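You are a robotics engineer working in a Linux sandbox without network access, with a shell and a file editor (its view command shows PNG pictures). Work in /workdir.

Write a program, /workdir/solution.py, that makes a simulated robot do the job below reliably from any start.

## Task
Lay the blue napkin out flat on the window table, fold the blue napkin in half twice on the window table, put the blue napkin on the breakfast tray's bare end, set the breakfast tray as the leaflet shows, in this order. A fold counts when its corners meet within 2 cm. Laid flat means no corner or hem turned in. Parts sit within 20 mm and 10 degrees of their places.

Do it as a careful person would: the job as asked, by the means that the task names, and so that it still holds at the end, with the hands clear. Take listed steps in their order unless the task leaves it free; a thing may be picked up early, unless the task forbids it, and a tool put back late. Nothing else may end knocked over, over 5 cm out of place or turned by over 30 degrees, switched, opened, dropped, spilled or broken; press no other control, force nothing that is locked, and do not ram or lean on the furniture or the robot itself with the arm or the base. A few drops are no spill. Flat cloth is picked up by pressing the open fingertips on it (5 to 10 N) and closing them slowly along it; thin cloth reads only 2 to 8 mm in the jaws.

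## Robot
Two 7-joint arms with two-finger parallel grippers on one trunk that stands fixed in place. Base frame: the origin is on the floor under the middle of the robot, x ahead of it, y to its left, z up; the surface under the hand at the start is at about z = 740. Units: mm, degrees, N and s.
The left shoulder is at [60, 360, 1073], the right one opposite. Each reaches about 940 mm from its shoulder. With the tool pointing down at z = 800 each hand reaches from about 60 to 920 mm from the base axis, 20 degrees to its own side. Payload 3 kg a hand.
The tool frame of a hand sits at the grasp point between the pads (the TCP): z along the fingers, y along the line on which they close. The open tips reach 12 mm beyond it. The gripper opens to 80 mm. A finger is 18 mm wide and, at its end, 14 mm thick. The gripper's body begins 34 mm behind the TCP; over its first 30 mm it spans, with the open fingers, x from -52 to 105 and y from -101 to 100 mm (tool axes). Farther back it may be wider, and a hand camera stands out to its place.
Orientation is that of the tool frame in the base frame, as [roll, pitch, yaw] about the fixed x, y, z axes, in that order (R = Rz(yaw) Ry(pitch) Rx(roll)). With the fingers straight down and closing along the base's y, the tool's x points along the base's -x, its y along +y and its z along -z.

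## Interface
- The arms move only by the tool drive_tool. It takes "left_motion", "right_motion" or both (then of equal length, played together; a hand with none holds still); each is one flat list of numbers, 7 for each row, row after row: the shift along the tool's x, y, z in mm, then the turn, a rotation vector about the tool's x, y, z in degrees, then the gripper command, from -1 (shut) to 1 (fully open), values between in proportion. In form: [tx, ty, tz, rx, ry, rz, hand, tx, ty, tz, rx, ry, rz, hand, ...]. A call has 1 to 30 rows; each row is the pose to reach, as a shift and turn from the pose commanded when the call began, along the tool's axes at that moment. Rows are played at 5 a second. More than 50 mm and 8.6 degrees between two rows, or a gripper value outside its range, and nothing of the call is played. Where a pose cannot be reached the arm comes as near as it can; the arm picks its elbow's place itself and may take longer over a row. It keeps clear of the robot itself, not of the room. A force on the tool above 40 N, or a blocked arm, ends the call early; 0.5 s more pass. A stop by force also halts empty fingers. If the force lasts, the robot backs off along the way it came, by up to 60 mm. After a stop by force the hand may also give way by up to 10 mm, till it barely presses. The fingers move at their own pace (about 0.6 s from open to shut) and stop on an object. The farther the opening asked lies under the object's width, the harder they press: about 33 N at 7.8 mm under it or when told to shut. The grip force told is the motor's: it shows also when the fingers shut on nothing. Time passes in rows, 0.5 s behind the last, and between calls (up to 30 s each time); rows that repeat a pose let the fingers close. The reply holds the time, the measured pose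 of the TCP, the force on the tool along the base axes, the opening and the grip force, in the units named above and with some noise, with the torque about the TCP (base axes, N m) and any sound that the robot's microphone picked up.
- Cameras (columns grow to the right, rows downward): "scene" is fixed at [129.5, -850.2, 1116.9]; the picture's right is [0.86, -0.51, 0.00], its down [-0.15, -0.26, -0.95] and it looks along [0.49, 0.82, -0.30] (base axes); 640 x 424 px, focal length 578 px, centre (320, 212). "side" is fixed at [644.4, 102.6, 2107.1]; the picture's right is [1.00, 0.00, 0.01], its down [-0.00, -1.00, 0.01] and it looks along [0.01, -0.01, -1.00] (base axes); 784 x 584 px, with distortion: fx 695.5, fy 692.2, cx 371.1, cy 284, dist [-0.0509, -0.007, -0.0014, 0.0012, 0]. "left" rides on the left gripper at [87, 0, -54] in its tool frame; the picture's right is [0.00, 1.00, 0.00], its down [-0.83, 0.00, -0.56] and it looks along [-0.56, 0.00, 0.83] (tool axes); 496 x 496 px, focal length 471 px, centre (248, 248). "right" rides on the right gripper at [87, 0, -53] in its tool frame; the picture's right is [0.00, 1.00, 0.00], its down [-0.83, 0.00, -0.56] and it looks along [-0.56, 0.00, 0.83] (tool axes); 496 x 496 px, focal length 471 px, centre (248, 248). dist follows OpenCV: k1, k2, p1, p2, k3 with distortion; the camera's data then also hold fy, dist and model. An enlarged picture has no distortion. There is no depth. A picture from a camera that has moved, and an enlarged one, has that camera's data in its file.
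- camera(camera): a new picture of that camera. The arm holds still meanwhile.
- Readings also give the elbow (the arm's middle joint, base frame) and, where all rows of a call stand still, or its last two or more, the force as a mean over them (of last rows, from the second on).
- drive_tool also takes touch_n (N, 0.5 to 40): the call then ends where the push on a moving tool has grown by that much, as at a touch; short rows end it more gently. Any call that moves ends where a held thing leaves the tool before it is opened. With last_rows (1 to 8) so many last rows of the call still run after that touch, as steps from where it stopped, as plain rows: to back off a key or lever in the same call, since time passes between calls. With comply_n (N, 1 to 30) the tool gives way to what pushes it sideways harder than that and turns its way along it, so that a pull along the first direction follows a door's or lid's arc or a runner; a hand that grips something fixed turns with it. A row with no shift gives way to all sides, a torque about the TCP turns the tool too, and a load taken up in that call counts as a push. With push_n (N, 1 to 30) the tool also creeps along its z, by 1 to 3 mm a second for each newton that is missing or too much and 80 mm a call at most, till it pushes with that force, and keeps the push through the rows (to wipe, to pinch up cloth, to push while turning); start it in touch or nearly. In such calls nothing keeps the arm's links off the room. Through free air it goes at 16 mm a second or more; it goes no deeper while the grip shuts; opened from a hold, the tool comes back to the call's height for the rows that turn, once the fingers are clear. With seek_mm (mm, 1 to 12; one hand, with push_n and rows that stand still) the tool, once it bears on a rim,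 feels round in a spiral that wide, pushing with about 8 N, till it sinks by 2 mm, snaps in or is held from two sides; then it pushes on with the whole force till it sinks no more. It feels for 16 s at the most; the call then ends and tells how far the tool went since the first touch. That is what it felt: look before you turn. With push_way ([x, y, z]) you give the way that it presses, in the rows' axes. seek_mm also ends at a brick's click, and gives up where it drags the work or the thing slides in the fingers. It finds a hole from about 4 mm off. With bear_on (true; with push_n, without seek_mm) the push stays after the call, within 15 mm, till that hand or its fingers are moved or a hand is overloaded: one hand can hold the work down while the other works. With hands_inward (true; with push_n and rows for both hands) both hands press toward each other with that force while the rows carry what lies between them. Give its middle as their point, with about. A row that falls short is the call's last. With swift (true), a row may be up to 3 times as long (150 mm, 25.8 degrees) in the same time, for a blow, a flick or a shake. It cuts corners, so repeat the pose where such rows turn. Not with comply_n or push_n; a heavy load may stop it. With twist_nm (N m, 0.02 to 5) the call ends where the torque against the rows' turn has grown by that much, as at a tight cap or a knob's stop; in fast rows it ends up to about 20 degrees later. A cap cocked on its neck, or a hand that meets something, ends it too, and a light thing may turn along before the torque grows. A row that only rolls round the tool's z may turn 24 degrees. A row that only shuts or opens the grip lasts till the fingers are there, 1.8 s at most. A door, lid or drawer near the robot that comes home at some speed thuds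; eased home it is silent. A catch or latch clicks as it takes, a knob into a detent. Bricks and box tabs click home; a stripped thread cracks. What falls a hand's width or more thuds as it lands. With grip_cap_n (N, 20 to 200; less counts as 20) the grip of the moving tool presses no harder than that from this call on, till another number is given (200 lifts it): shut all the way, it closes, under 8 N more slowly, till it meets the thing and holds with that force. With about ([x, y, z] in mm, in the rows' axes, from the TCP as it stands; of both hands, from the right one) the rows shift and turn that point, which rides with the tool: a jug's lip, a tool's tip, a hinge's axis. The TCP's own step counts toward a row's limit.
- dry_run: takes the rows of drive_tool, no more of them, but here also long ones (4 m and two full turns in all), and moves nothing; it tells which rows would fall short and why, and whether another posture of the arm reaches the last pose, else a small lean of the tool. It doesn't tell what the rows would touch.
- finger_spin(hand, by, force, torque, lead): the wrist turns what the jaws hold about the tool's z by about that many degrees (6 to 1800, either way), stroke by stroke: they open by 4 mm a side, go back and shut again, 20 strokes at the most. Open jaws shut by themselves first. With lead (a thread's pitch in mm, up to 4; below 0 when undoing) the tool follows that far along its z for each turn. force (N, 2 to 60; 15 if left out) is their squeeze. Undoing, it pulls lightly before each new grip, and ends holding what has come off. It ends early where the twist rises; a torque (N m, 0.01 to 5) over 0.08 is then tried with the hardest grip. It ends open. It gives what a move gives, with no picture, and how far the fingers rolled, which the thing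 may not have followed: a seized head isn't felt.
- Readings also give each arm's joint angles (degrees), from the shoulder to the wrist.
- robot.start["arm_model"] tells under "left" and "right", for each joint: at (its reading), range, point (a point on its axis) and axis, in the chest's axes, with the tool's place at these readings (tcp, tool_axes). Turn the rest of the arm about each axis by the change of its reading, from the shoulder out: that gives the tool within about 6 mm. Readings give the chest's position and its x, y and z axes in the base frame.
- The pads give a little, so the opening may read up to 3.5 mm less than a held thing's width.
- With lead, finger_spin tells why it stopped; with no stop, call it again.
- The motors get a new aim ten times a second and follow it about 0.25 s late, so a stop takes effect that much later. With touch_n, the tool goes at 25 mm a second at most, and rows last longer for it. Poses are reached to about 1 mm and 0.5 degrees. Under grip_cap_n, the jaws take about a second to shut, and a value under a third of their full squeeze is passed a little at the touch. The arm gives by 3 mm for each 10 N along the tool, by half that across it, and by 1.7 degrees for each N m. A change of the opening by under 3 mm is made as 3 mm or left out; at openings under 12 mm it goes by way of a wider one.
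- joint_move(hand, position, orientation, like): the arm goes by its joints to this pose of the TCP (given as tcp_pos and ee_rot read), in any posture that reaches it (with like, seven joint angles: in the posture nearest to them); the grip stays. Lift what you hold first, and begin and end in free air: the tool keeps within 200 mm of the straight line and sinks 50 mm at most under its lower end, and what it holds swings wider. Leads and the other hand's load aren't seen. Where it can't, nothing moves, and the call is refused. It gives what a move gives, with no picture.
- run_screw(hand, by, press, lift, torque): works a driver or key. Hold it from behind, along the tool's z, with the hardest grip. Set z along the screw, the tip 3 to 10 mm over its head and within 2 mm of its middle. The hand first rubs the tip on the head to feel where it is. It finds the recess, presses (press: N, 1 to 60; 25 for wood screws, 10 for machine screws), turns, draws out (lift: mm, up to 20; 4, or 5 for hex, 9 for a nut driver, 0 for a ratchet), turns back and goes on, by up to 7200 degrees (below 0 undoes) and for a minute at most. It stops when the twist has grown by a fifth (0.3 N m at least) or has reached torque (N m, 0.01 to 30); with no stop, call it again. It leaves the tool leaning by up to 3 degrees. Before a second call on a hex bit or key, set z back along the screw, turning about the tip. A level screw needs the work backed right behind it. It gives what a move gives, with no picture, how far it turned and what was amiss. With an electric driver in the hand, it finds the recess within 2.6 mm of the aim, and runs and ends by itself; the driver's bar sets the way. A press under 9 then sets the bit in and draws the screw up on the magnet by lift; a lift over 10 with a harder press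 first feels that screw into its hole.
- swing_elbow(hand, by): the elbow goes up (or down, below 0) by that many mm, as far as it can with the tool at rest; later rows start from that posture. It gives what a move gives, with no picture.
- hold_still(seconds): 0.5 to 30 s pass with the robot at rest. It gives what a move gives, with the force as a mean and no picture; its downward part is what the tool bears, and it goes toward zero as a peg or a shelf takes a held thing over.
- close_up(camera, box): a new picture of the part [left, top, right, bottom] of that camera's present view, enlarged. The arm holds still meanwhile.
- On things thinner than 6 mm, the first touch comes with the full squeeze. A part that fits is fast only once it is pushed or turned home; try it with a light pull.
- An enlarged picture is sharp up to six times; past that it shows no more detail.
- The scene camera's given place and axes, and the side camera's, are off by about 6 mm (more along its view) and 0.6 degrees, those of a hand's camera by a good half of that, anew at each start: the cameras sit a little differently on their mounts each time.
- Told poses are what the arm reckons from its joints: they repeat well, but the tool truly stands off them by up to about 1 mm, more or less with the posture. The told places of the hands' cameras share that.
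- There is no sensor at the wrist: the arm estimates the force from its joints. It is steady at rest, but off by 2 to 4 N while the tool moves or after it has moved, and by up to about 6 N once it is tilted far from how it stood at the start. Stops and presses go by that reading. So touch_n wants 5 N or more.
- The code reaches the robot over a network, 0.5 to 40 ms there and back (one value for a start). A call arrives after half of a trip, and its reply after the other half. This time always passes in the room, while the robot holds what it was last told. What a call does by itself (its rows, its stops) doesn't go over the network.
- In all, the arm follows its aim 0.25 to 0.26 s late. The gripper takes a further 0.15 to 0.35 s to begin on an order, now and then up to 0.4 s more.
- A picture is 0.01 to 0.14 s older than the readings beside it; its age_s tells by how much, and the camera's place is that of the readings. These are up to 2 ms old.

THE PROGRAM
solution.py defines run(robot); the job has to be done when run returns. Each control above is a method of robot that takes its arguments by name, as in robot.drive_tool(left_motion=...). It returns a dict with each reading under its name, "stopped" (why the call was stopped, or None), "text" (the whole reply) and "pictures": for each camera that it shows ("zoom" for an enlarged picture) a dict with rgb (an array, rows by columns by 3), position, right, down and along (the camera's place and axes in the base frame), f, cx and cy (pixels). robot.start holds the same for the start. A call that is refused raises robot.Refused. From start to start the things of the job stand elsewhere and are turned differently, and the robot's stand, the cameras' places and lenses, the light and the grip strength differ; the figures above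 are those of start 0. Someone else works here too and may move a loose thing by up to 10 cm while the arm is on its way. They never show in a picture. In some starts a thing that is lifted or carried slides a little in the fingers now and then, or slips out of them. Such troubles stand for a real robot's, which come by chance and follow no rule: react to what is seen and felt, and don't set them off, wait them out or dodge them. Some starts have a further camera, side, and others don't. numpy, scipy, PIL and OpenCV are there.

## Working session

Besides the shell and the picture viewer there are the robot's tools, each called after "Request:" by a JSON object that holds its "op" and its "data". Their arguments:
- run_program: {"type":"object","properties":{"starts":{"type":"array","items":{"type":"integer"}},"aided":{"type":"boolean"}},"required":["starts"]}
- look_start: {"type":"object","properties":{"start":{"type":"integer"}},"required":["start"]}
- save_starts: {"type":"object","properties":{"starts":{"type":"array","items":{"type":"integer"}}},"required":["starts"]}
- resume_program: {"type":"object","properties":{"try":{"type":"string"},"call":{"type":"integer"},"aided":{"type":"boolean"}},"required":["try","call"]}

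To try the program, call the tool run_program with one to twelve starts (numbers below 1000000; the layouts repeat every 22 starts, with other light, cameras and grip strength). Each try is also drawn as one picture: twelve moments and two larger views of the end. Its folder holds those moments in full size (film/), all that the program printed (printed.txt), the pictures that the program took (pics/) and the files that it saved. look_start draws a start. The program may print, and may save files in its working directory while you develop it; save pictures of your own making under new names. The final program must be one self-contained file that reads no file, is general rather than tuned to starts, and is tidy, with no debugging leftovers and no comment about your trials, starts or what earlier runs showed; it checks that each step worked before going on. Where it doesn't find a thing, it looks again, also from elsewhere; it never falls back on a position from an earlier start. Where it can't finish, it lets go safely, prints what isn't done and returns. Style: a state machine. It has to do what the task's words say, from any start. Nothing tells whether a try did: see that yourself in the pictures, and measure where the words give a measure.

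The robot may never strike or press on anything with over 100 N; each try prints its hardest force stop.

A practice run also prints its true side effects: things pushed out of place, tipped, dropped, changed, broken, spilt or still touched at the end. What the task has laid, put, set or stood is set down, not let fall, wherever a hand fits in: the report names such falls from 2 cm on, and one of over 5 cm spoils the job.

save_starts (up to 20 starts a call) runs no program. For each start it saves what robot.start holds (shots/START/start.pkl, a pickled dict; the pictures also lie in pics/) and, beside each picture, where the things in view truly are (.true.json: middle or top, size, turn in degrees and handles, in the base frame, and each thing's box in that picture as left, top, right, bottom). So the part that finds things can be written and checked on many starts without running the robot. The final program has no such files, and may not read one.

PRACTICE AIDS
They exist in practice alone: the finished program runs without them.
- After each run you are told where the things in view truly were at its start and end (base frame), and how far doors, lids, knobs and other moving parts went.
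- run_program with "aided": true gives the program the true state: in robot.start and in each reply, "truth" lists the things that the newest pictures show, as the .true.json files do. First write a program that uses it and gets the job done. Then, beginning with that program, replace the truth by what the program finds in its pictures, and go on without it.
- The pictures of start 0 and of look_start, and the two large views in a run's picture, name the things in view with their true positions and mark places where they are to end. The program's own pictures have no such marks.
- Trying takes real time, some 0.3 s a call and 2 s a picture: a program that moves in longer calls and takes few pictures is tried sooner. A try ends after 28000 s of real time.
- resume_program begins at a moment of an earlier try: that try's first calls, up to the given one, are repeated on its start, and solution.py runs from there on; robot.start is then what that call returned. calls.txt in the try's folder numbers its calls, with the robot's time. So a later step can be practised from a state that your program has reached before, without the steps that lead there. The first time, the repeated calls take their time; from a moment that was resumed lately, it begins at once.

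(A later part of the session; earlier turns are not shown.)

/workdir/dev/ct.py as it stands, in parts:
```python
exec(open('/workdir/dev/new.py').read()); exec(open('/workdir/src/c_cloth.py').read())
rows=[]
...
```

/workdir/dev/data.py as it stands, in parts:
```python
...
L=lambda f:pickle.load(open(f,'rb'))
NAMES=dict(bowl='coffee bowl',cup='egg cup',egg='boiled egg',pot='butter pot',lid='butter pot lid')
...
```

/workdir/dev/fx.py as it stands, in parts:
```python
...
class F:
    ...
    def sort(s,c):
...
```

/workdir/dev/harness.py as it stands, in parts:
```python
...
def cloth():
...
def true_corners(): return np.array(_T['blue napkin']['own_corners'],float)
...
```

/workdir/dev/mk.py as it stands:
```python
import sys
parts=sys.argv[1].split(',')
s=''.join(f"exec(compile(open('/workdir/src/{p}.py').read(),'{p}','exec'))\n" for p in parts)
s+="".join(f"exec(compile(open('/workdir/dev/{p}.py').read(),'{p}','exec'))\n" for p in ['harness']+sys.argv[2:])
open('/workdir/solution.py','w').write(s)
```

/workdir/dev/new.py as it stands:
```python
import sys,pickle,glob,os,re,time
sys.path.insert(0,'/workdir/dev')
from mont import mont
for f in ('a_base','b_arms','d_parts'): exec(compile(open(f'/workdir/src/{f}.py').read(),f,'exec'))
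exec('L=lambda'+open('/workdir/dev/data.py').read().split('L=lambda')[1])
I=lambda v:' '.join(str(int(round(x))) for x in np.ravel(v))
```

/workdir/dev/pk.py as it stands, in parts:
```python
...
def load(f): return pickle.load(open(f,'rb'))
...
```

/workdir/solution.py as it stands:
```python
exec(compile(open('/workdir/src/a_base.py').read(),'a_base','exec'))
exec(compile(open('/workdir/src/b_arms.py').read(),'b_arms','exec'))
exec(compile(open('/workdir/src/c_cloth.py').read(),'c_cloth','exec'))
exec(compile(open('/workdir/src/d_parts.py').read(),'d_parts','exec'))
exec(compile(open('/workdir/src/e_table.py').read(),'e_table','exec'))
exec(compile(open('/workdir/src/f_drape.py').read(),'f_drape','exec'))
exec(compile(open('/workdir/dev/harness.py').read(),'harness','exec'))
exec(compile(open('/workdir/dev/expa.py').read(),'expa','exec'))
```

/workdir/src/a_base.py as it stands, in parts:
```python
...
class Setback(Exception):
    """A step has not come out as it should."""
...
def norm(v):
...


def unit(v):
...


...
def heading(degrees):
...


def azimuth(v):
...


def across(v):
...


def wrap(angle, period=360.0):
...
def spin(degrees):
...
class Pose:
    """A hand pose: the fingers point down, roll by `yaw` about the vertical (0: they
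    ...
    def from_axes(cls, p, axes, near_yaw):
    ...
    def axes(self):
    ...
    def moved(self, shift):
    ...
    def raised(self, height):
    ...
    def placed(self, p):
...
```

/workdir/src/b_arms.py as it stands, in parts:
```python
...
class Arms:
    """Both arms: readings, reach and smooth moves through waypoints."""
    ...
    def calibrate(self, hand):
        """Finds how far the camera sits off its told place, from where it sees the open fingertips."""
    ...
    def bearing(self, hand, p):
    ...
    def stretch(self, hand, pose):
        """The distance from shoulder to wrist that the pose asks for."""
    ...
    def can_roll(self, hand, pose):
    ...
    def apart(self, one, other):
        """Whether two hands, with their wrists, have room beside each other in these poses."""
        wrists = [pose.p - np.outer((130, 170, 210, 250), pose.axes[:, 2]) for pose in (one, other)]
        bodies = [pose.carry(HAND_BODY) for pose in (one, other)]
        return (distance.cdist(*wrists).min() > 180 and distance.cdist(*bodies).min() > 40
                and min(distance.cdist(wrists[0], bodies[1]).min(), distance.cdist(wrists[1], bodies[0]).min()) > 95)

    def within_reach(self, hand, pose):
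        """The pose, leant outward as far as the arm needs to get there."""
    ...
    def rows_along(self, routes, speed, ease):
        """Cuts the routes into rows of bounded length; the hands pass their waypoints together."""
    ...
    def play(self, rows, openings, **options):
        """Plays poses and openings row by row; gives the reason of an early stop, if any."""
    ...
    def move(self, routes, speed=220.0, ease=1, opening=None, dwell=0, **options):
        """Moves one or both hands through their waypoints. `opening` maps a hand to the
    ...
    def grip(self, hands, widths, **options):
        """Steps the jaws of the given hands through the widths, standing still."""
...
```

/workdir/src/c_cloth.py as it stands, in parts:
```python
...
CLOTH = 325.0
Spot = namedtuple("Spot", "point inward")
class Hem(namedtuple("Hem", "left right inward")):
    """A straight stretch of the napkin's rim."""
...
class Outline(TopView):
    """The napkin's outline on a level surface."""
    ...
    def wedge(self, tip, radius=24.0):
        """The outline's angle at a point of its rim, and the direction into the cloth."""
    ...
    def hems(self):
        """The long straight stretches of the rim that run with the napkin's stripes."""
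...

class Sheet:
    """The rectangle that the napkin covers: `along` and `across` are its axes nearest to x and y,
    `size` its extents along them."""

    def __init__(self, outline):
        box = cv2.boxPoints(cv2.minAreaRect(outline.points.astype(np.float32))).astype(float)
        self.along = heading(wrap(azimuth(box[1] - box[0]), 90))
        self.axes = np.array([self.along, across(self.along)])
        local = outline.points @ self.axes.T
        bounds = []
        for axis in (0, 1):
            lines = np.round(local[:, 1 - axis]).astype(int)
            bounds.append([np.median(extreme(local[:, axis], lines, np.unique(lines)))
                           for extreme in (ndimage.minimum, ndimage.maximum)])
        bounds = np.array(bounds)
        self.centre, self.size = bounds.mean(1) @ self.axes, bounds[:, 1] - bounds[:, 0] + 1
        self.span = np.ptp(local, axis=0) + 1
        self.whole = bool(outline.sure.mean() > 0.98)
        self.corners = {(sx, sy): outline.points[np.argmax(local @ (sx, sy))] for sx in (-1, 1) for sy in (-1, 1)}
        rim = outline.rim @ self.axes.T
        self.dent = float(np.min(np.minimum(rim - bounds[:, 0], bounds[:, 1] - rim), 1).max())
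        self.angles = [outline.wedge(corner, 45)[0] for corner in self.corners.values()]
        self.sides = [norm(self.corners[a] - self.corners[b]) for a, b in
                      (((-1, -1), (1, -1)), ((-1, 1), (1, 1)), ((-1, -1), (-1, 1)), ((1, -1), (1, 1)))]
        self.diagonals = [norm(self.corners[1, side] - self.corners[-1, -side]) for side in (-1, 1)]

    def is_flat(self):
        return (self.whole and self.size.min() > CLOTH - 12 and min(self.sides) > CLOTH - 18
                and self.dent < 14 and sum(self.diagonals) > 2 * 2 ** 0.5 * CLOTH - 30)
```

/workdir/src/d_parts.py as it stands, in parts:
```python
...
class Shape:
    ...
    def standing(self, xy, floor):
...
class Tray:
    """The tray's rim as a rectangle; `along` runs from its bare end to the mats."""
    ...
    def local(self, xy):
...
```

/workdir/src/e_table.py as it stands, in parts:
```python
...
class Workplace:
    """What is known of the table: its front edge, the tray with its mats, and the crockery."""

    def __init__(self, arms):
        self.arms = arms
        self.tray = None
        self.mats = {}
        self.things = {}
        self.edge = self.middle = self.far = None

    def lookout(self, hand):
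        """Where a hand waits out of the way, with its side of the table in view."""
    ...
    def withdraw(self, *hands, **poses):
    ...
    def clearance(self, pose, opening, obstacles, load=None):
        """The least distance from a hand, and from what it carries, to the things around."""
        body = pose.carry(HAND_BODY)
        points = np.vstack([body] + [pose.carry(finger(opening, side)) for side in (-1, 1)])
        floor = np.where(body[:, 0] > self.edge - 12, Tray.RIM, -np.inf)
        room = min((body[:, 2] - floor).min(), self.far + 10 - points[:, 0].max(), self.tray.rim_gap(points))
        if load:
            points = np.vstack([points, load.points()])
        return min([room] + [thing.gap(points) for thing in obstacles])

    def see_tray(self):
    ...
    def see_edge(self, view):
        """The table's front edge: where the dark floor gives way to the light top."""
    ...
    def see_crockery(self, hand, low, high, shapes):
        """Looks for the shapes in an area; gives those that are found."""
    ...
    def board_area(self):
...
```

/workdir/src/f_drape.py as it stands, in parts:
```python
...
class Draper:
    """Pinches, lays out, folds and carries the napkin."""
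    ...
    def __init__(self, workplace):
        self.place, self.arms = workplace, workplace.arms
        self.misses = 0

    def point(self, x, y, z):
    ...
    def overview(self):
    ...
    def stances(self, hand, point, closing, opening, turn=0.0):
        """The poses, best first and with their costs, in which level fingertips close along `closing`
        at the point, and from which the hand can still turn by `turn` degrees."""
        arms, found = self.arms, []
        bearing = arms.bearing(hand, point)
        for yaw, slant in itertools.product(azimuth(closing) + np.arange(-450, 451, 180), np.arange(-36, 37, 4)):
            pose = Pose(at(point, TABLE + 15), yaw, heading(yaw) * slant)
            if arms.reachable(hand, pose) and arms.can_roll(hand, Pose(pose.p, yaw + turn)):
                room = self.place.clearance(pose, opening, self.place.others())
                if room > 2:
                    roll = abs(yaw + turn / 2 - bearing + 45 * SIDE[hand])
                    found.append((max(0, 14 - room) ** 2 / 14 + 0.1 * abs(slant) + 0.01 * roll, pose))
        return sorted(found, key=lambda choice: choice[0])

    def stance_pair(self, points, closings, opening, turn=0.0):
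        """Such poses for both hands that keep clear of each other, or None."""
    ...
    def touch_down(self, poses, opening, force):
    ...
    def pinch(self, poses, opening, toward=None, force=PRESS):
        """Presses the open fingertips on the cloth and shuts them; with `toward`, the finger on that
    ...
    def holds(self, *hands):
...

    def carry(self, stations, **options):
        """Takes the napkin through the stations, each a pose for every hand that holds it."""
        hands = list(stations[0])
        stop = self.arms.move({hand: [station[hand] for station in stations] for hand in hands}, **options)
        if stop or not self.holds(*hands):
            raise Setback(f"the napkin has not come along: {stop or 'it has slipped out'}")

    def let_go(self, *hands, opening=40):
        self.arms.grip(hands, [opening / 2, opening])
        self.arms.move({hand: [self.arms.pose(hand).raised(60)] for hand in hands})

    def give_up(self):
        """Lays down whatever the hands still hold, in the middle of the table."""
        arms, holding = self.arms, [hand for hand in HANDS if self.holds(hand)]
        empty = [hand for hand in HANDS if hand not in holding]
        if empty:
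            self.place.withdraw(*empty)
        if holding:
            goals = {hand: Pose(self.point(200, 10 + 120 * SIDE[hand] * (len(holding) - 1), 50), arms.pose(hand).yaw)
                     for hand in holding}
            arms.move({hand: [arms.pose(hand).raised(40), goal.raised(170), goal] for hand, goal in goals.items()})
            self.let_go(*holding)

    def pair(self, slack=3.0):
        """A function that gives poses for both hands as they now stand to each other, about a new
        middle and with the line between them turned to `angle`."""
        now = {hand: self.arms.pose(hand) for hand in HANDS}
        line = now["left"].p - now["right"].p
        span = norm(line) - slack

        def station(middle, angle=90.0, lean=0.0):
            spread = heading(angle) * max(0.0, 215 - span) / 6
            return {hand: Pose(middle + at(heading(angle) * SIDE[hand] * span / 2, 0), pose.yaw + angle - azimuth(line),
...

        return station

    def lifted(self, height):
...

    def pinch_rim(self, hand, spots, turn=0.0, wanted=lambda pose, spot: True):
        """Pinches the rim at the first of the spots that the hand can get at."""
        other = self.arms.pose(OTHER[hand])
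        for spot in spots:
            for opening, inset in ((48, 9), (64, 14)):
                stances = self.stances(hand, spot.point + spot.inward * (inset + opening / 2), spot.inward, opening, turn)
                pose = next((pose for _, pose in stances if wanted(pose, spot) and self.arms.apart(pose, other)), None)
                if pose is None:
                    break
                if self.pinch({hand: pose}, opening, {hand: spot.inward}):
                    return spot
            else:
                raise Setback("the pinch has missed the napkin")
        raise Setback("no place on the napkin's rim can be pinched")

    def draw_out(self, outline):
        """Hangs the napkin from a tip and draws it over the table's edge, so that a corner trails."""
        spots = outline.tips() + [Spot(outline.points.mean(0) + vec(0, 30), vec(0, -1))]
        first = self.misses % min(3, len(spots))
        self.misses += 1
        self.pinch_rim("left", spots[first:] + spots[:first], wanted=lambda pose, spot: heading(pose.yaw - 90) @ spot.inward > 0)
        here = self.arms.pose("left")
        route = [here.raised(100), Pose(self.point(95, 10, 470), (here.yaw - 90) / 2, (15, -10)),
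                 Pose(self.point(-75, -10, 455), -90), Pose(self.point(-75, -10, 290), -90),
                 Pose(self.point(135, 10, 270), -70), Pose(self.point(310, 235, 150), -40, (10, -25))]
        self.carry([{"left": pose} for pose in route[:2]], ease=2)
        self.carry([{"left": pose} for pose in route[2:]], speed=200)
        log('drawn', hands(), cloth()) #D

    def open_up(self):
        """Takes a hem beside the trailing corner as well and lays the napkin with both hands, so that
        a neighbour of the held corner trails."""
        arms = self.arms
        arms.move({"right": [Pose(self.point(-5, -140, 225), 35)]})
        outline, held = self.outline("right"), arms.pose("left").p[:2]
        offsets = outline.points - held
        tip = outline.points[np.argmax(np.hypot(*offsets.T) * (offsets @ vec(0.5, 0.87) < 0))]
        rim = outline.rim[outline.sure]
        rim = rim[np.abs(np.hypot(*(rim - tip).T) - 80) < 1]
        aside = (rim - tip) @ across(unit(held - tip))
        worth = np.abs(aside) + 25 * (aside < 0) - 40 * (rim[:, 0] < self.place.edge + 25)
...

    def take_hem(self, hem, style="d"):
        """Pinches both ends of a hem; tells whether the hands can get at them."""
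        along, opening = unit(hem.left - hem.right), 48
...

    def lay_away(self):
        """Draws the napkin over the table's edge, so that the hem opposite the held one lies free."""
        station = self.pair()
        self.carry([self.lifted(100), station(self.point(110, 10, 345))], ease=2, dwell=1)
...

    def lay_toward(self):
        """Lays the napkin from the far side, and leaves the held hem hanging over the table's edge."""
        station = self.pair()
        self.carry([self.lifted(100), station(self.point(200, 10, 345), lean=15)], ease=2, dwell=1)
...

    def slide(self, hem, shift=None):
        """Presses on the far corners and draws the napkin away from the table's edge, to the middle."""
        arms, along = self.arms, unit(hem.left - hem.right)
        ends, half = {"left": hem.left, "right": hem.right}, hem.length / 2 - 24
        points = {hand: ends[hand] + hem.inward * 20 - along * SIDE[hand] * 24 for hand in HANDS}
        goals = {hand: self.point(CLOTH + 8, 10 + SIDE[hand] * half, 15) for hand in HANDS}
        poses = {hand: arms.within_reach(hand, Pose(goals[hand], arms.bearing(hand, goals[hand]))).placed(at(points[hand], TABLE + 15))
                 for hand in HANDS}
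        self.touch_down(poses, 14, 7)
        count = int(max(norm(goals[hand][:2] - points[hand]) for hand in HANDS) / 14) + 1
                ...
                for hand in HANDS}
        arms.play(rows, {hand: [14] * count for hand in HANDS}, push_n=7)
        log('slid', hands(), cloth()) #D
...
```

```bash
cd /workdir; python - <<'E'
p='/workdir/src/f_drape.py'; s=open(p).read()
a=s.index('    def carry('); b=s.index('    def let_go')
s=s[:a]+'''    def carry(self, stations, speed=200.0, ease=1, dwell=0):
        """Takes the napkin through the stations, each a pose for every hand that holds it."""
        arms, hands = self.arms, list(stations[0])
        rows = arms.rows_along({hand: [station[hand] for station in stations] for hand in hands}, speed, ease)
        rows = {hand: poses + poses[-1:] * dwell for hand, poses in rows.items()}
        for _ in range(3):
            stop = arms.play(rows, {hand: [0] * len(rows[hand]) for hand in hands})
            if not self.holds(*hands):
                raise Setback("the napkin has slipped out")
            if not stop:
                return
            reached = np.argmin([norm(pose.p - arms.pose(hands[0]).p) for pose in rows[hands[0]]])
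            rows = {hand: poses[reached:] for hand, poses in rows.items()}
        raise Setback(f"the napkin has not come along: {stop}")

'''+s[b:]
a=s.index('    def give_up'); b=s.index('    def pair')
s=s[:a]+'''    def put_down(self):
        """Lays down whatever the hands still hold, drawn out across the free part of the table."""
        arms, holder = self.arms, next((hand for hand in HANDS if self.holds(hand)), None)
        if holder:
            arms.grip([OTHER[holder]], [40])
            self.place.withdraw(OTHER[holder])
            here, side = arms.pose(holder), SIDE[holder]
            route = [Pose(self.point(320, 90 * side, 45), -30 * side)]
            if here.p[0] < self.place.edge + 200:
                route = [here.placed(at(here.p, TABLE + 420)), Pose(self.point(40, 0, 400), -30 * side)] + route
            arms.move({holder: route})
            self.let_go(holder)

'''+s[b:]
a=s.index('    def pinch_rim'); b=s.index('    def take_hem')
s=s[:a]+'''    def pinch_rim(self, hand, spots, turn=0.0, wanted=lambda pose, spot: True):
        """Pinches the rim at the first of the spots that the hand can get at."""
        other = self.arms.pose(OTHER[hand])
        for spot in spots:
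            for opening, inset in ((48, 9), (64, 14)):
                stances = self.stances(hand, spot.point + spot.inward * (inset + opening / 2), spot.inward, opening, turn)
                pose = next((pose for _, pose in stances if wanted(pose, spot) and self.arms.apart(pose, other)), None)
                if pose is None:
                    break
                if self.pinch({hand: pose}, opening, {hand: spot.inward}):
                    return spot
            if opening > 48:
                raise Setback("the pinch has missed the napkin")
        raise Setback("no place on the napkin's rim can be pinched")

    def watch(self):
        """The right hand's view of what trails from the left hand."""
        self.place.withdraw("right", right=Pose(self.point(15, -20, 360)))
        return self.outline("right")

    def draw_out(self, spots):
        """Hangs the napkin from one of the spots and draws it over the table's edge, so that a corner trails.
        Gives the outline and that corner."""
        self.pinch_rim("left", spots, wanted=lambda pose, spot: heading(pose.yaw - 90) @ spot.inward > 0)
        here = self.arms.pose("left")
        route = [here.raised(100), Pose(self.point(95, 10, 470), (here.yaw - 90) / 2, (15, -10)),
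                 Pose(self.point(-75, -10, 455), -90), Pose(self.point(-75, -10, 290), -90),
                 Pose(self.point(135, 10, 270), -70), Pose(self.point(325, 240, 135), -40, (10, -25))]
        self.carry([{"left": pose} for pose in route[:2]], ease=2)
        self.carry([{"left": pose} for pose in route[2:]])
        outline, held = self.watch(), self.arms.pose("left").p
        offsets = outline.points - held[:2]
        tip = outline.points[np.argmax(np.hypot(*offsets.T) * (offsets @ vec(0.6, 0.8) < 0))]
        log('drawn span', round(norm(at(tip, TABLE) - held)), 'tip', I(tip), hands(), cloth()) #D
        return outline, tip

    def take_side(self, outline, tip):
        """Pinches, with the right hand, a hem that runs from the trailing corner, as far up as it lies free.
        Gives the distance from that corner."""
        held = self.arms.pose("left").p[:2]
        right_side, choices = -across(unit(held - tip)), []
        for hem in outline.hems():
            start, end = sorted((hem.left, hem.right), key=lambda point: norm(point - tip))
            along = unit(end - start)
            if norm(start - tip) < 35:
                choices += [(reach + 40 * (along @ right_side > 0), Spot(start + along * reach + hem.inward * 10, -along))
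                            for reach in np.arange(hem.length - 5, 85, -30)]
        rim = outline.rim[outline.sure]
        for point in rim[np.abs(np.hypot(*(rim - tip).T) - 75) < 0.7]:
            aside, inward = (point - tip) @ right_side, outline.spot(point, 18).inward
            back = across(inward) * np.sign(across(inward) @ (tip - point))
            choices.append((abs(aside) + 15 * (aside > 0), Spot(point + inward * 11 - back * 33, back)))
        spots = [spot for _, spot in sorted(choices, key=lambda choice: -choice[0]) if spot.point[0] > self.place.edge + 20]
        spot = self.pinch_rim("right", spots, turn=45)
        log('side', round(norm(spot.point - tip)), I(spot.point), 'aside', I((spot.point - tip) @ right_side)) #D
        return norm(spot.point - tip)

    def open_up(self):
        """Lays the napkin with both hands and lets go with the right, so that a neighbour of the
        corner in the left hand trails."""
        arms, station = self.arms, self.pair(slack=8)
        self.carry([self.lifted(90), station(self.point(60, 10, 310))], ease=2, dwell=1)
        end = station(self.point(300, 10, 110), lean=15)
        self.carry([station(self.point(-45, 10, 300)), station(self.point(-45, 10, 190)), station(self.point(110, 10, 160)), end], 180)
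        log('opened', hands(), cloth()) #D
        arms.move({"right": [end["right"].moved(vec(0, 15, -45))]})
        arms.grip(["right"], [40])
        left = Pose(end["left"].p + vec(5, 20, 0), end["left"].yaw, (10, -28))
        arms.move({"right": [arms.pose("right").raised(70)], "left": [left]})

    def take_neighbour(self):
        """Pinches, with the right hand, a corner next to the one in the left hand."""
        outline, held = self.watch(), self.arms.pose("left").p
        tips = [tip for tip in outline.tips() if tip.point[0] < held[0] - 110 and outline.wedge(tip.point)[0] < 130]
        tips.sort(key=lambda tip: abs(norm(at(tip.point, TABLE) - held) - 285))
        log('neighbours', [(I(t.point), round(norm(at(t.point, TABLE) - held))) for t in tips]) #D
        self.pinch_rim("right", [tip for tip in tips if norm(at(tip.point, TABLE) - held) < 345], turn=50)

'''+s[b:]
s=s.replace("    def pair(self, slack=3.0):","    def pair(self, slack=3.0, least=0.0):").replace("span = norm(line) - slack","span = max(least, norm(line) - slack)")
s=s.replace('''    def lay_away(self):''','''    def lay_away(self, least=0.0):''').replace('''lies free."""
        station = self.pair()''','''lies free."""
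        station = self.pair(least=least)''')
s=s.replace('''    def lay_toward(self):''','''    def lay_toward(self, least=0.0):''').replace('''table's edge."""
        station = self.pair()''','''table's edge."""
        station = self.pair(least=least)''')
s=s.replace("0.1 * abs(slant) + 0.01 * roll","0.005 * slant ** 2 + 0.01 * roll")
s=s.replace("        self.misses = 0\n","")
s+='''
    def take_middle(self, sheet, opening, insets, turn, bias=0.0, force=PRESS):
        """Pinches the middles of the sheet's left and right edges."""
        points = {hand: sheet.middle_of(SIDE[hand]) - across(sheet.along) * SIDE[hand] * insets[hand] + sheet.along * bias
                  for hand in HANDS}
        poses = self.stance_pair(points, dict.fromkeys(HANDS, sheet.along), opening, turn - azimuth(sheet.along))
        if poses is None:
            raise Setback("the hands cannot get at the napkin's middle")
        log('middles', I(list(points.values())), [I([p.yaw, *p.lean]) for p in poses.values()], cloth()) #D
        if not self.pinch(poses, opening, force=force):
            raise Setback("the pinch has missed the napkin")

    def fold_once(self, sheet):
        """Lifts the napkin by its middle line, so that the halves hang together, and lays them down crosswise."""
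        turn = -90.0 if self.place.middle > 0 else 90.0
        self.take_middle(sheet, 56, dict(left=11, right=11), turn)
        station, start, end = self.pair(slack=4), at(sheet.centre, TABLE + 190), self.point(185, -90, 190)
        self.carry([self.lifted(150)] + [station(start + (end - start) * t, 90 + turn * t) for t in np.linspace(0, 1, 7)[1:]])
        self.carry([station(self.point(185, y, z), 90 + turn) for y, z in ((-70, 155), (60, 35), (105, 20))], 150)
        log('fold1 laid', hands(), cloth()) #D
        self.let_go(*HANDS, opening=30)

    def fold_again(self, sheet):
        self.take_middle(sheet, 79, dict(left=13, right=15), 0, bias=-4, force=9)
        station = self.pair(slack=2)
        self.carry([self.lifted(150)], 120)
        self.carry([station(self.point(x, 35, z)) for x, z in ((35, 195), (50, 155), (170, 43), (240, 27))], 120)
        log('fold2 laid', hands(), cloth()) #D
        self.let_go(*HANDS)

    def shift(self, sheet, goal, floor):
        """Carries the folded napkin by its far edge and lays it with its middle at `goal`."""
        along = self.place.tray.along
        stances = self.stances("left", sheet.centre + sheet.along * (sheet.size[0] / 2 - 24), sheet.along, 64)
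        if not stances or not self.pinch({"left": stances[0][1]}, 64, force=9):
            raise Setback("the pinch has missed the napkin")
        here = self.arms.pose("left")
        yaw = here.yaw + azimuth(along) - azimuth(sheet.along)
        self.carry([{"left": here.raised(150)}], 120)
        self.carry([{"left": Pose(at(goal + along * x, floor + z), yaw)} for x, z in ((-105, 193), (-95, 153), (8, 48), (40, 25))], 130)
        log('shift laid', hands(), cloth()) #D
        self.let_go("left", opening=50)
'''
open(p,'w').write(s)

p='/workdir/src/c_cloth.py'; s=open(p).read()
a=s.index('class Sheet')
s=s[:a]+'''class Sheet:
    """The rectangle that the napkin covers: `along` is its axis nearest to x, `size` its usual
    extents along and across that axis and `span` its greatest."""

    def __init__(self, outline):
        box = cv2.boxPoints(cv2.minAreaRect(outline.points.astype(np.float32))).astype(float)
        self.along = heading(wrap(azimuth(box[1] - box[0]), 90))
        self.axes = np.array([self.along, across(self.along)])
        self.local = outline.points @ self.axes.T
        self.bounds = np.array([self.extent(axis, self.local) for axis in (0, 1)])
        self.centre, self.size = self.bounds.mean(1) @ self.axes, self.bounds[:, 1] - self.bounds[:, 0] + 1
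        self.span = np.ptp(self.local, axis=0) + 1
        self.whole = bool(outline.sure.mean() > 0.98)
        rim = outline.rim @ self.axes.T
        self.dent = float(np.minimum(rim - self.bounds[:, 0], self.bounds[:, 1] - rim).min(1).max())
        corners = [outline.points[np.argmax(self.local @ way)] for way in ((-1, -1), (1, -1), (1, 1), (-1, 1))]
        self.sides = [norm(corners[i] - corners[i - 1]) for i in range(4)]
        self.diagonals = [norm(corners[i] - corners[i + 2]) for i in range(2)]

    @staticmethod
    def extent(axis, local):
        """Where most lines of points along that axis begin and end."""
        lines = np.round(local[:, 1 - axis]).astype(int)
        return vec(*(np.median(extreme(local[:, axis], lines, np.unique(lines))) for extreme in (ndimage.minimum, ndimage.maximum)))

    def middle_of(self, side):
        """The middle of the left (1) or the right (-1) edge."""
        x = self.extent(0, self.local[np.abs(self.local[:, 1] - self.bounds[1, int(side > 0)]) < 55]).mean()
        y = self.extent(1, self.local[np.abs(self.local[:, 0] - x) < 45])[int(side > 0)]
        return vec(x, y) @ self.axes

    def is_flat(self):
        return (self.whole and self.size.min() > CLOTH - 12 and min(self.sides) > CLOTH - 18
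                and self.dent < 14 and sum(self.diagonals) > 2 * 2 ** 0.5 * CLOTH - 30)
'''
open(p,'w').write(s)
p='/workdir/src/b_arms.py'; s=open(p).read()
s=s.replace("(130, 170, 210, 250)","(150, 200, 250)").replace("distance.cdist(*wrists).min() > 180 and distance.cdist(*bodies).min() > 40","distance.cdist(*wrists).min() > 195 and distance.cdist(*bodies).min() > 25")
open(p,'w').write(s)
E
cat > dev/expa.py <<'E'
def sheet(o):
    s=Sheet(o); return f"size {I(s.size)} span {I(s.span)} sides {I(s.sides)} diag {I(s.diagonals)} dent {s.dent:.0f} c {I(s.centre)} a{azimuth(s.along):.0f} flat {s.is_flat()}"
def gaps():
    c=true_corners(); return I(sorted(norm(c[i]-c[j]) for i in range(4) for j in range(i)))
def setup(robot):
    a=Arms(robot); w=Workplace(a); d=Draper(w)
    a.move({h:[w.lookout(h)] for h in HANDS})
    for h in HANDS: a.calibrate(h)
    w.see_edge(w.see_tray()); w.withdraw(*HANDS)
    m=[a.calibrate(h) for h in HANDS]; w.see_edge(w.see_tray())
    w.see_crockery('right',*w.board_area(),[BOWL,CUP,EGG,POT,LID])
    return a,w,d
def folds(a,w,d,o):
    d.fold_once(Sheet(o)); o=d.overview(); log('FOLD1',sheet(o),'gaps',gaps(),cloth())
    d.fold_again(Sheet(o)); o=d.overview(); log('FOLD2',sheet(o),'gaps',gaps(),cloth())
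    g=w.tray.point((-72,0)); d.shift(Sheet(o),g,Tray.FLOOR); w.withdraw('left'); o=d.outline('left',749); log('TRAY',I(g),sheet(o),'gaps',gaps(),cloth())
def run(robot):
    a,w,d=setup(robot); style='dxy'[START%3]; direct=(START//3)%2
    log('survey edge',w.edge,'mid',round(w.middle),'style',style,'direct',direct)
    last=None; misses=0
    def finish(least=0):
        d.lay_toward(least); o=d.overview(); log('HUNG',sheet(o),cloth())
        far=[h for h in o.hems() if h.inward[0]<-0.8 and h.length>200]
        if far: d.slide(max(far,key=lambda h:h.length))
        else: log('no far hem')
    while a.now['clock']<140:
        try:
            o=d.overview(); H=sorted(o.hems(),key=lambda h:-h.length-40*h.inward[0]); log('LOOK after',last,sheet(o),'true',gaps(),cloth())
            if Sheet(o).is_flat(): return folds(a,w,d,o)
            log('hems',[(round(h.length),round(azimuth(h.inward))) for h in H])
            H=[h for h in H if h.length>160 and abs(h.inward[0])>0.45]
            near=[h for h in H if h.length>300 and h.inward[0]>0.7]
            if near and last=='away' and d.take_hem(near[0],style):
                last='toward'; finish(); continue
            if any(d.take_hem(h,style) for h in H):
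                last='away'; d.lay_away(); continue
            spots=o.tips()+[Spot(o.points.mean(0)+vec(0,30),vec(0,-1))]
            if last=='short': spots.sort(key=lambda s:norm(s.point-tip)>40)
            else: k=misses%min(3,len(spots)); spots=spots[k:]+spots[:k]; misses+=1
            last='draw'; o,tip=d.draw_out(spots)
            if norm(at(tip,TABLE)-a.pose('left').p)<345: last='short'; d.put_down(); continue
            least=0
            if d.take_side(o,tip)<240: d.open_up(); d.take_neighbour(); least=235
            if direct: last='toward0'; finish(least)
            else: last='away'; d.lay_away(least)
        except Setback as e:
            log('SETBACK',e,hands()); last=None; d.put_down()
    o=d.overview(); log('LOOK after',last,sheet(o),'true',gaps(),cloth())
E
cat > dev/fake.py <<'E'
# kinematic stand-in for catching errors and refused rows before a real run
exec(open('/workdir/dev/new.py').read())
for f in ('c_cloth','e_table','f_drape'): exec(compile(open(f'/workdir/src/{f}.py').read(),f,'exec'))
log=lambda *a:None; keep=lambda *a:None; hands=lambda:''; cloth=lambda:''; show=lambda t:''
class Fake:
    Refused=RuntimeError
    def __init__(s,start):
        s.start=L(f'/workdir/shots/{start}/start.pkl'); s.now=dict(s.start); s.t=0; s.worst=9e9; s.held=2.0; s.a=None
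    def drive_tool(s,**k):
        tr={}
        for h in HANDS:
            m=k.get(h+'_motion'); p=np.array(s.now[h+'_tcp_pos']); R=Rotation.from_euler('xyz',s.now[h+'_ee_rot'],degrees=True)
            if m is None: continue
            m=np.reshape(m,(-1,7)); assert len(m)<=30; prev=np.zeros(7); yaw=s.a.pose(h).yaw; tr[h]=[]
            for r in m:
                assert norm(r[:3]-prev[:3])<=50 and (Rotation.from_rotvec(prev[3:6],degrees=True).inv()*Rotation.from_rotvec(r[3:6],degrees=True)).magnitude()<=np.radians(8.6),'row too long'
                prev=r; Q=R*Rotation.from_rotvec(r[3:6],degrees=True); P=Pose.from_axes(p+R.apply(r[:3]),Q.as_matrix(),yaw); yaw=P.yaw; tr[h].append(P)
            if any(not s.a.can_roll(h,P) or s.a.stretch(h,P)>s.a.STRETCH+6 for P in tr[h]): print('   reach!',h,[(I(P.p),round(P.yaw),round(s.a.stretch(h,P))) for P in tr[h] if not s.a.can_roll(h,P) or s.a.stretch(h,P)>s.a.STRETCH+6][0])
            s.now[h+'_tcp_pos']=list(P.p); s.now[h+'_ee_rot']=list(Q.as_euler('xyz',degrees=True)); s.now[h+'_width']=max(s.held,(r[6]+1)*40)
            s.now[h+'_joint angles']=[0]*6+[SIDE[h]*(yaw-s.a.bearing(h,P.p))]; s.now[h+'_force']=[0,0,k.get('push_n',0)]
        n=len(m); s.t+=n*.2+.5
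        for i in range(n):
            P=[tr[h][i] if h in tr else s.a.pose(h) for h in HANDS]
            if not s.a.apart(*P): print('   near!',[I([*p.p,p.yaw,*p.lean]) for p in P]); break
        return {**{k:v for k,v in s.now.items() if k!='pictures'},'stopped':None}
def world(start):
    r=Fake(start); a=r.a=Arms(r); w=Workplace(a); T={t['name']:t for f in glob.glob(f'/workdir/shots/{start}/pics/*.true.json') for t in __import__('json').load(open(f))['things']}
    y0=T['window table']['top'][1]; t=w.tray=Tray.__new__(Tray); t.centre=vec(745,y0+325); t.length,t.width=370,250; t.along=vec(1,0); t.low=t.centre-(185,125); t.high=t.centre+(185,125)
    w.edge,w.middle,w.far=523,y0,965
    for sh,n in zip((BOWL,CUP,EGG,POT,LID),NAMES.values()):
        if n in T: c=T[n]['centre']; w.things[sh]=sh.standing(c,c[2]-sh.height/2)
    return r,a,w
def square(c,size,ang=0):
    o=Outline.__new__(Outline); g=np.mgrid[-size[0]/2:size[0]/2,-size[1]/2:size[1]/2].reshape(2,-1).T; o.points=g@spin(ang)[:2,:2].T+c; o.rim=o.points[:5]; o.sure=np.ones(5); return Sheet(o)
if __name__=='__main__':
  seen=set()
  for st in range(22):
    r,a,w=world(st); y0=w.middle
    if y0 in seen: continue
    seen.add(y0); d=Draper(w); print('start',st,y0)
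    def step(name,f):
        t=r.t; c=time.time()
        try: x=f()
        except Setback as e: x=e
        print(' ',name,x,f'{r.t-t:.0f}s cpu {time.time()-c:.1f}'); w.withdraw(*HANDS,left=Pose(d.point(15,20,380)))
    for style in 'dxy':
        step('toward '+style,lambda:d.take_hem(Hem(vec(560,y0+172),vec(565,y0-152),vec(1,0)),style) and d.lay_toward())
        step('far away '+style,lambda:d.take_hem(Hem(vec(870,y0+172),vec(865,y0-152),vec(-1,0)),style) and d.lay_away())
    step('short',lambda:d.take_hem(Hem(vec(640,y0+100),vec(565,y0-60),unit(vec(160,-75)))) and d.lay_away())
    step('slide',lambda:d.slide(Hem(vec(775,y0+172),vec(775,y0-152),vec(-1,0))))
    step('fold1',lambda:d.fold_once(square(vec(710,y0+10),(325,325),3)))
    step('fold2',lambda:d.fold_again(square(vec(710,y0+35),(325,165),-3)))
    step('shift',lambda:d.shift(square(vec(695,y0+35),(170,165),-3),w.tray.point((-72,0)),747))
E
python dev/fake.py
```

```text
start 0 100.0
  toward d None 19s cpu 0.1
  far away d False 0s cpu 0.0
  toward x None 18s cpu 0.1
  far away x False 0s cpu 0.0
   near! ['573 221 755 1 0 0', '576 -1 755 1 36 1']
   near! ['573 215 768 1 0 0', '576 5 768 1 36 1']
   near! ['573 215 793 1 0 0', '576 5 793 1 36 1']
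   near! ['738 214 1084 0 17 -1', '738 6 1084 0 17 1']
   near! ['503 214 768 0 0 -1', '503 6 768 0 0 1']
   near! ['503 214 783 0 0 -1', '503 6 783 0 0 1']
  toward y None 17s cpu 0.1
   near! ['503 214 849 0 0 -1', '503 6 849 0 0 1']
  far away y False 0s cpu 0.0
   near! ['672 169 934 72 -6 -16', '625 30 934 72 1 6']
   reach! left ('485 184 1076', 90, 411)
   near! ['617 184 1084 90 0 -11', '617 36 1084 90 0 11']
  short None 18s cpu 0.1
  slide None 8s cpu 0.0
  fold1 None 17s cpu 0.1
  fold2 None 17s cpu 0.1Traceback (most recent call last):
  File "/workdir/dev/fake.py", line 53, in <module>
    step('shift',lambda:d.shift(square(vec(695,y0+35),(170,165),-3),w.tray.point((-72,0)),747))
    ~~~~^^^^^^^^^^^^^^^^^^^^^^^^^^^^^^^^^^^^^^^^^^^^^^^^^^^^^^^^^^^^^^^^^^^^^^^^^^^^^^^^^^^^^^^
  File "/workdir/dev/fake.py", line 43, in step
    try: x=f()
           ~^^
  File "/workdir/dev/fake.py", line 53, in <lambda>
    step('shift',lambda:d.shift(square(vec(695,y0+35),(170,165),-3),w.tray.point((-72,0)),747))
                        ~~~~~~~^^^^^^^^^^^^^^^^^^^^^^^^^^^^^^^^^^^^^^^^^^^^^^^^^^^^^^^^^^^^^^^
  File "f_drape", line 292, in shift
  File "f_drape", line 67, in pinch
  File "f_drape", line 54, in touch_down
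  File "e_table", line 28, in approach
    y0=T['window table']['top'][1]; t=w.tray=Tray.__new__(Tray); t.centre=vec(745,y0+325); t.length,t.width=370,250; t.along=vec(1,0); t.low=t.centre-(185,125); t.high=t.centre+(185,125)
        ^^^^^^^^^^^^^^^^^^^^^^^^^^^^^^^^^^^^^^^^^^^^^^^^^^^^^^^^^^^^^^^^^
  File "b_arms", line 181, in move
  File "b_arms", line 170, in play
  File "b_arms", line 40, in call
    seen.add(y0); d=Draper(w); print('start',st,y0)
                ^^^^^^^^^^^^^^^^^^^^^^^^^^^^^^^^^^^
  File "/workdir/dev/fake.py", line 21, in drive_tool
    n=len(m); s.t+=n*.2+.5
TypeError: object of type 'NoneType' has no len()
```

```bash
cd /workdir; python - <<'E'
p='/workdir/src/f_drape.py'; s=open(p).read()
s=s.replace("arms.can_roll(hand, Pose(pose.p, yaw + turn)):","all(arms.can_roll(hand, Pose(pose.p, yaw + turn + play)) for play in (-15, 15)):")
s=s.replace('''        poses = {hand: arms.within_reach(hand, Pose(goals[hand], arms.bearing(hand, goals[hand]))).placed(at(points[hand], TABLE + 15))
                 for hand in HANDS}
''','''        poses = {}
        for hand, goal in goals.items():
            stances = [stance for angle in range(0, 180, 20) for stance in self.stances(hand, goal[:2], heading(angle), 14)]
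            if not stances:
                raise Setback("the hands cannot get at the napkin's far hem")
            poses[hand] = min(stances, key=lambda stance: stance[0])[1].placed(at(points[hand], TABLE + 15))
        log('slide', [I([*p.p, p.yaw, *p.lean]) for p in poses.values()]) #D
''').replace("self.point(CLOTH + 8,","self.point(CLOTH,")
open(p,'w').write(s)
p='/workdir/src/e_table.py'; s=open(p).read()
s=s.replace("floor = np.where(body[:, 0] > self.edge - 12, Tray.RIM, -np.inf)","floor = np.where(body[:, 0] < self.edge - 12, 0, TABLE + np.where(body[:, 1] < self.middle - 165, self.BOARD, 8))")
s=s.replace('''    def __init__(self, arms):
        self.arms = arms
        self.tray''','''    BOARD = 22.0

    def __init__(self, arms):
        self.arms = arms
        self.tray''')
open(p,'w').write(s)
p='/workdir/dev/fake.py'; s=open(p).read()
s=s.replace("n=len(m);","n=len(next(iter(tr.values())));").replace("in 'dxy'","in 'dx'").replace("log=lambda *a:None;","log=lambda *a:a[0] in ('slide','middles') and print('   ',*a);")
open(p,'w').write(s)
p='/workdir/dev/expa.py'; s=open(p).read()
s=s.replace("style='dxy'[START%3]; direct=(START//3)%2","style='dx'[START%2]; direct=(START//2)%3==0")
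open(p,'w').write(s)
E
python dev/fake.py
```

```text
start 0 100.0
  toward d None 19s cpu 0.1
  far away d False 0s cpu 0.0
  toward x None 18s cpu 0.1
  far away x False 0s cpu 0.0
  short None 19s cpu 0.1
    slide ['755 248 755 -50 5 -6', '755 -28 755 190 32 6']
  slide None 12s cpu 0.1
    middles 702 260 717 -41 ['-87 0 0', '93 1 -12'] 
  fold1 None 17s cpu 0.1
    middles 709 204 702 68 ['-93 0 -8', '87 1 16'] 
  fold2 None 17s cpu 0.1
  shift None 18s cpu 0.0
start 1 50.0
  toward d None 19s cpu 0.1
  far away d False 0s cpu 0.0
  toward x None 18s cpu 0.1
  far away x False 0s cpu 0.0
  short None 19s cpu 0.1
    slide ['755 198 755 -30 7 -4', '755 -78 755 190 20 3']
  slide None 12s cpu 0.1
    middles 702 210 717 -91 ['-87 0 0', '93 1 -20'] 
   near! ['857 -40 930 -180 29 -15', '559 -40 930 0 0 0']
   near! ['857 -33 917 -180 28 -14', '559 -33 917 0 0 0']
  fold1 None 18s cpu 0.1
    middles 709 154 702 18 ['-93 0 -8', '87 1 16'] 
  fold2 None 17s cpu 0.1
  shift None 18s cpu 0.1
start 2 -50.0
  toward d None 19s cpu 0.1
  far away d False 0s cpu 0.0
  toward x None 18s cpu 0.1
  far away x False 0s cpu 0.0
  short None 19s cpu 0.1
    slide ['755 98 755 -170 20 3', '755 -178 755 -30 10 -6']
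  slide None 11s cpu 0.1
    middles 702 110 717 -191 ['-87 0 0', '-87 0 0'] 
   reach! right ('857 42 764', 0, 722)
   near! ['559 1 783 0 0 0', '857 1 783 0 31 14']
   reach! right ('857 55 760', 0, 729)
   near! ['559 55 760 0 0 0', '857 55 760 0 49 25']
   reach! right ('857 55 765', 0, 730)
   near! ['559 55 765 0 0 0', '857 55 765 0 52 27']
  fold1 None 17s cpu 0.1
   reach! right ('857 55 825', 0, 714)
   near! ['559 55 825 0 0 0', '857 55 825 0 56 29']
    middles 709 54 702 -82 ['-93 0 -8', '87 1 16'] 
  fold2 None 17s cpu 0.1
  shift None 18s cpu 0.0
start 4 150.0
  toward d None 20s cpu 0.1
  far away d False 0s cpu 0.0
  toward x None 18s cpu 0.1
  far away x False 0s cpu 0.0
   reach! right ('838 86 775', 90, 721)
   reach! right ('838 86 775', 90, 721)
   reach! right ('838 86 779', 90, 721)
  short None 20s cpu 0.1
  slide the hands cannot get at the napkin's far hem 0s cpu 0.1
    middles 702 310 717 9 ['-87 0 0', '93 0 -8'] 
  fold1 None 17s cpu 0.1
    middles 709 254 702 118 ['-93 0 -8', '87 1 16'] 
  fold2 None 17s cpu 0.1
  shift None 18s cpu 0.1
```

```bash
cd /workdir; python - <<'E'
p='/workdir/src/f_drape.py'; s=open(p).read()
s=s.replace("hem.length / 2 - 24","hem.length / 2 - 17").replace("hem.inward * 20 - along * SIDE[hand] * 24","hem.inward * 32 - along * SIDE[hand] * 17").replace("self.point(CLOTH, 10 + SIDE","self.point(CLOTH - 18, 8 + SIDE")
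s=s.replace("heading(angle), 14)","heading(angle), 4)").replace("self.touch_down(poses, 14, 7)","self.touch_down(poses, 0, 7)").replace("[14] * count","[0] * count")
s=s.replace("np.arange(-36, 37, 4)","np.arange(-40, 41, 4)")
a=s.index('        turn = -90.0 if'); b=s.index("        log('fold1 laid'")
s=s[:a]+'''        side = 1 if self.place.middle > 0 else -1
        self.take_middle(sheet, 56, dict(left=11, right=11), -90 * side)
        station, start, end = self.pair(slack=4), at(sheet.centre, TABLE + 190), self.point(182, -85 * side, 190)
        self.carry([self.lifted(150)] + [station(start + (end - start) * t, 90 - 90 * side * t, 10 * t) for t in np.linspace(0, 1, 7)[1:]])
        self.carry([station(self.point(182, y * side, z), 90 - 90 * side, 10) for y, z in ((-70, 155), (60, 35), (105, 20))], 150)
'''+s[b:]
s=s.replace("self.point(x, 35, z)) for x, z in ((35, 195)","self.point(x, 30, z)) for x, z in ((35, 195)")
open(p,'w').write(s)
E
sed -i "s/for style in 'dx':/for style in '':/" dev/fake.py; python dev/fake.py | grep -v None; python dev/mk.py a_base,b_arms,c_cloth,d_parts,e_table,f_drape expa
```

```text
start 0 100.0
    slide ['743 255 755 -50 0 0', '743 -35 755 -10 24 -4']
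    middles 702 260 717 -41 ['-87 0 0', '93 1 -12'] 
    middles 709 204 702 68 ['-93 0 -8', '87 1 16'] 
start 1 50.0
    slide ['743 205 755 -50 3 -3', '743 -85 755 30 10 6']
    middles 702 210 717 -91 ['-87 0 0', '93 1 -20'] 
    middles 709 154 702 18 ['-93 0 -8', '87 1 16'] 
start 2 -50.0
    slide ['743 105 755 -10 12 -2', '743 -185 755 30 3 2']
    middles 702 110 717 -191 ['-87 0 0', '-87 0 0'] 
   near! ['549 -107 957 0 6 0', '707 -238 957 0 7 0']
    middles 709 54 702 -82 ['-93 0 -8', '87 1 16'] 
start 4 150.0
   reach! right ('838 86 775', 90, 721)
   reach! right ('838 86 775', 90, 721)
   reach! right ('838 86 779', 90, 721)
  slide the hands cannot get at the napkin's far hem 0s cpu 0.1
    middles 702 310 717 9 ['-87 0 0', '93 0 -8'] 
    middles 709 254 702 118 ['-93 0 -8', '87 1 16'] 
```

```bash
cd /workdir; python - <<'E'
p='/workdir/src/f_drape.py'; s=open(p).read()
a=s.index('    def slide('); b=s.index('    def take_middle')
s=s[:a]+'''    def slide(self, hem, single=False):
        """Presses on the far hem and draws the napkin away from the table's edge, to the middle."""
        arms, along, middle = self.arms, unit(hem.left - hem.right), (hem.left + hem.right) / 2 + hem.inward * 32
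        goal = self.point(CLOTH - 18, 8, 0)[:2]
        alone = min(HANDS, key=lambda hand: norm(goal - arms.shoulder[hand][:2]))
        both = {hand: SIDE[hand] * (hem.length / 2 - 17) for hand in HANDS}
        for offsets, opening, angles in ((both, 0, range(0, 180, 20)), ({alone: 0}, 80, (90, 80, 100)))[int(single):]:
            stances = {hand: [stance for angle in angles for stance in self.stances(hand, goal + vec(0, offset), heading(angle), opening)]
                       for hand, offset in offsets.items()}
            if all(stances.values()):
                break
        else:
            raise Setback("the hands cannot get at the napkin's far hem")
        ends = {hand: min(choices, key=lambda choice: choice[0])[1] for hand, choices in stances.items()}
        starts = {hand: end.placed(at(middle + along * offsets[hand], end.p[2])) for hand, end in ends.items()}
        log('slide', [I([*p.p, p.yaw, *p.lean]) for p in starts.values()]) #D
        self.touch_down(starts, opening, 7)
        count = int(max(norm(ends[hand].p - starts[hand].p) for hand in ends) / 14) + 1
        rows = {hand: [arms.pose(hand).moved((ends[hand].p - starts[hand].p) * (i + 1) / count) for i in range(count)] for hand in ends}
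        arms.play(rows, {hand: [opening] * count for hand in ends}, push_n=7)
        log('slid', hands(), cloth()) #D
        arms.move({hand: [arms.pose(hand).raised(50)] for hand in ends})

'''+s[b:]
open(p,'w').write(s)
p='/workdir/dev/expa.py'; s=open(p).read()
s=s.replace("d.slide(max(far,key=lambda h:h.length))","d.slide(max(far,key=lambda h:h.length),START%4==1)")
open(p,'w').write(s)
E
python dev/fake.py | grep -E "slide|start"; python dev/mk.py a_base,b_arms,c_cloth,d_parts,e_table,f_drape expa
```

```text
start 0 100.0
    slide ['743 255 755 -50 0 0', '743 -35 755 -10 24 -4']
  slide None 8s cpu 0.1
start 1 50.0
    slide ['743 205 755 -50 3 -3', '743 -85 755 30 10 6']
  slide None 8s cpu 0.1
start 2 -50.0
    slide ['743 105 755 -10 12 -2', '743 -185 755 30 3 2']
  slide None 8s cpu 0.1
start 4 150.0
    slide ['743 160 755 -10 8 -1']
  slide None 8s cpu 0.2
```

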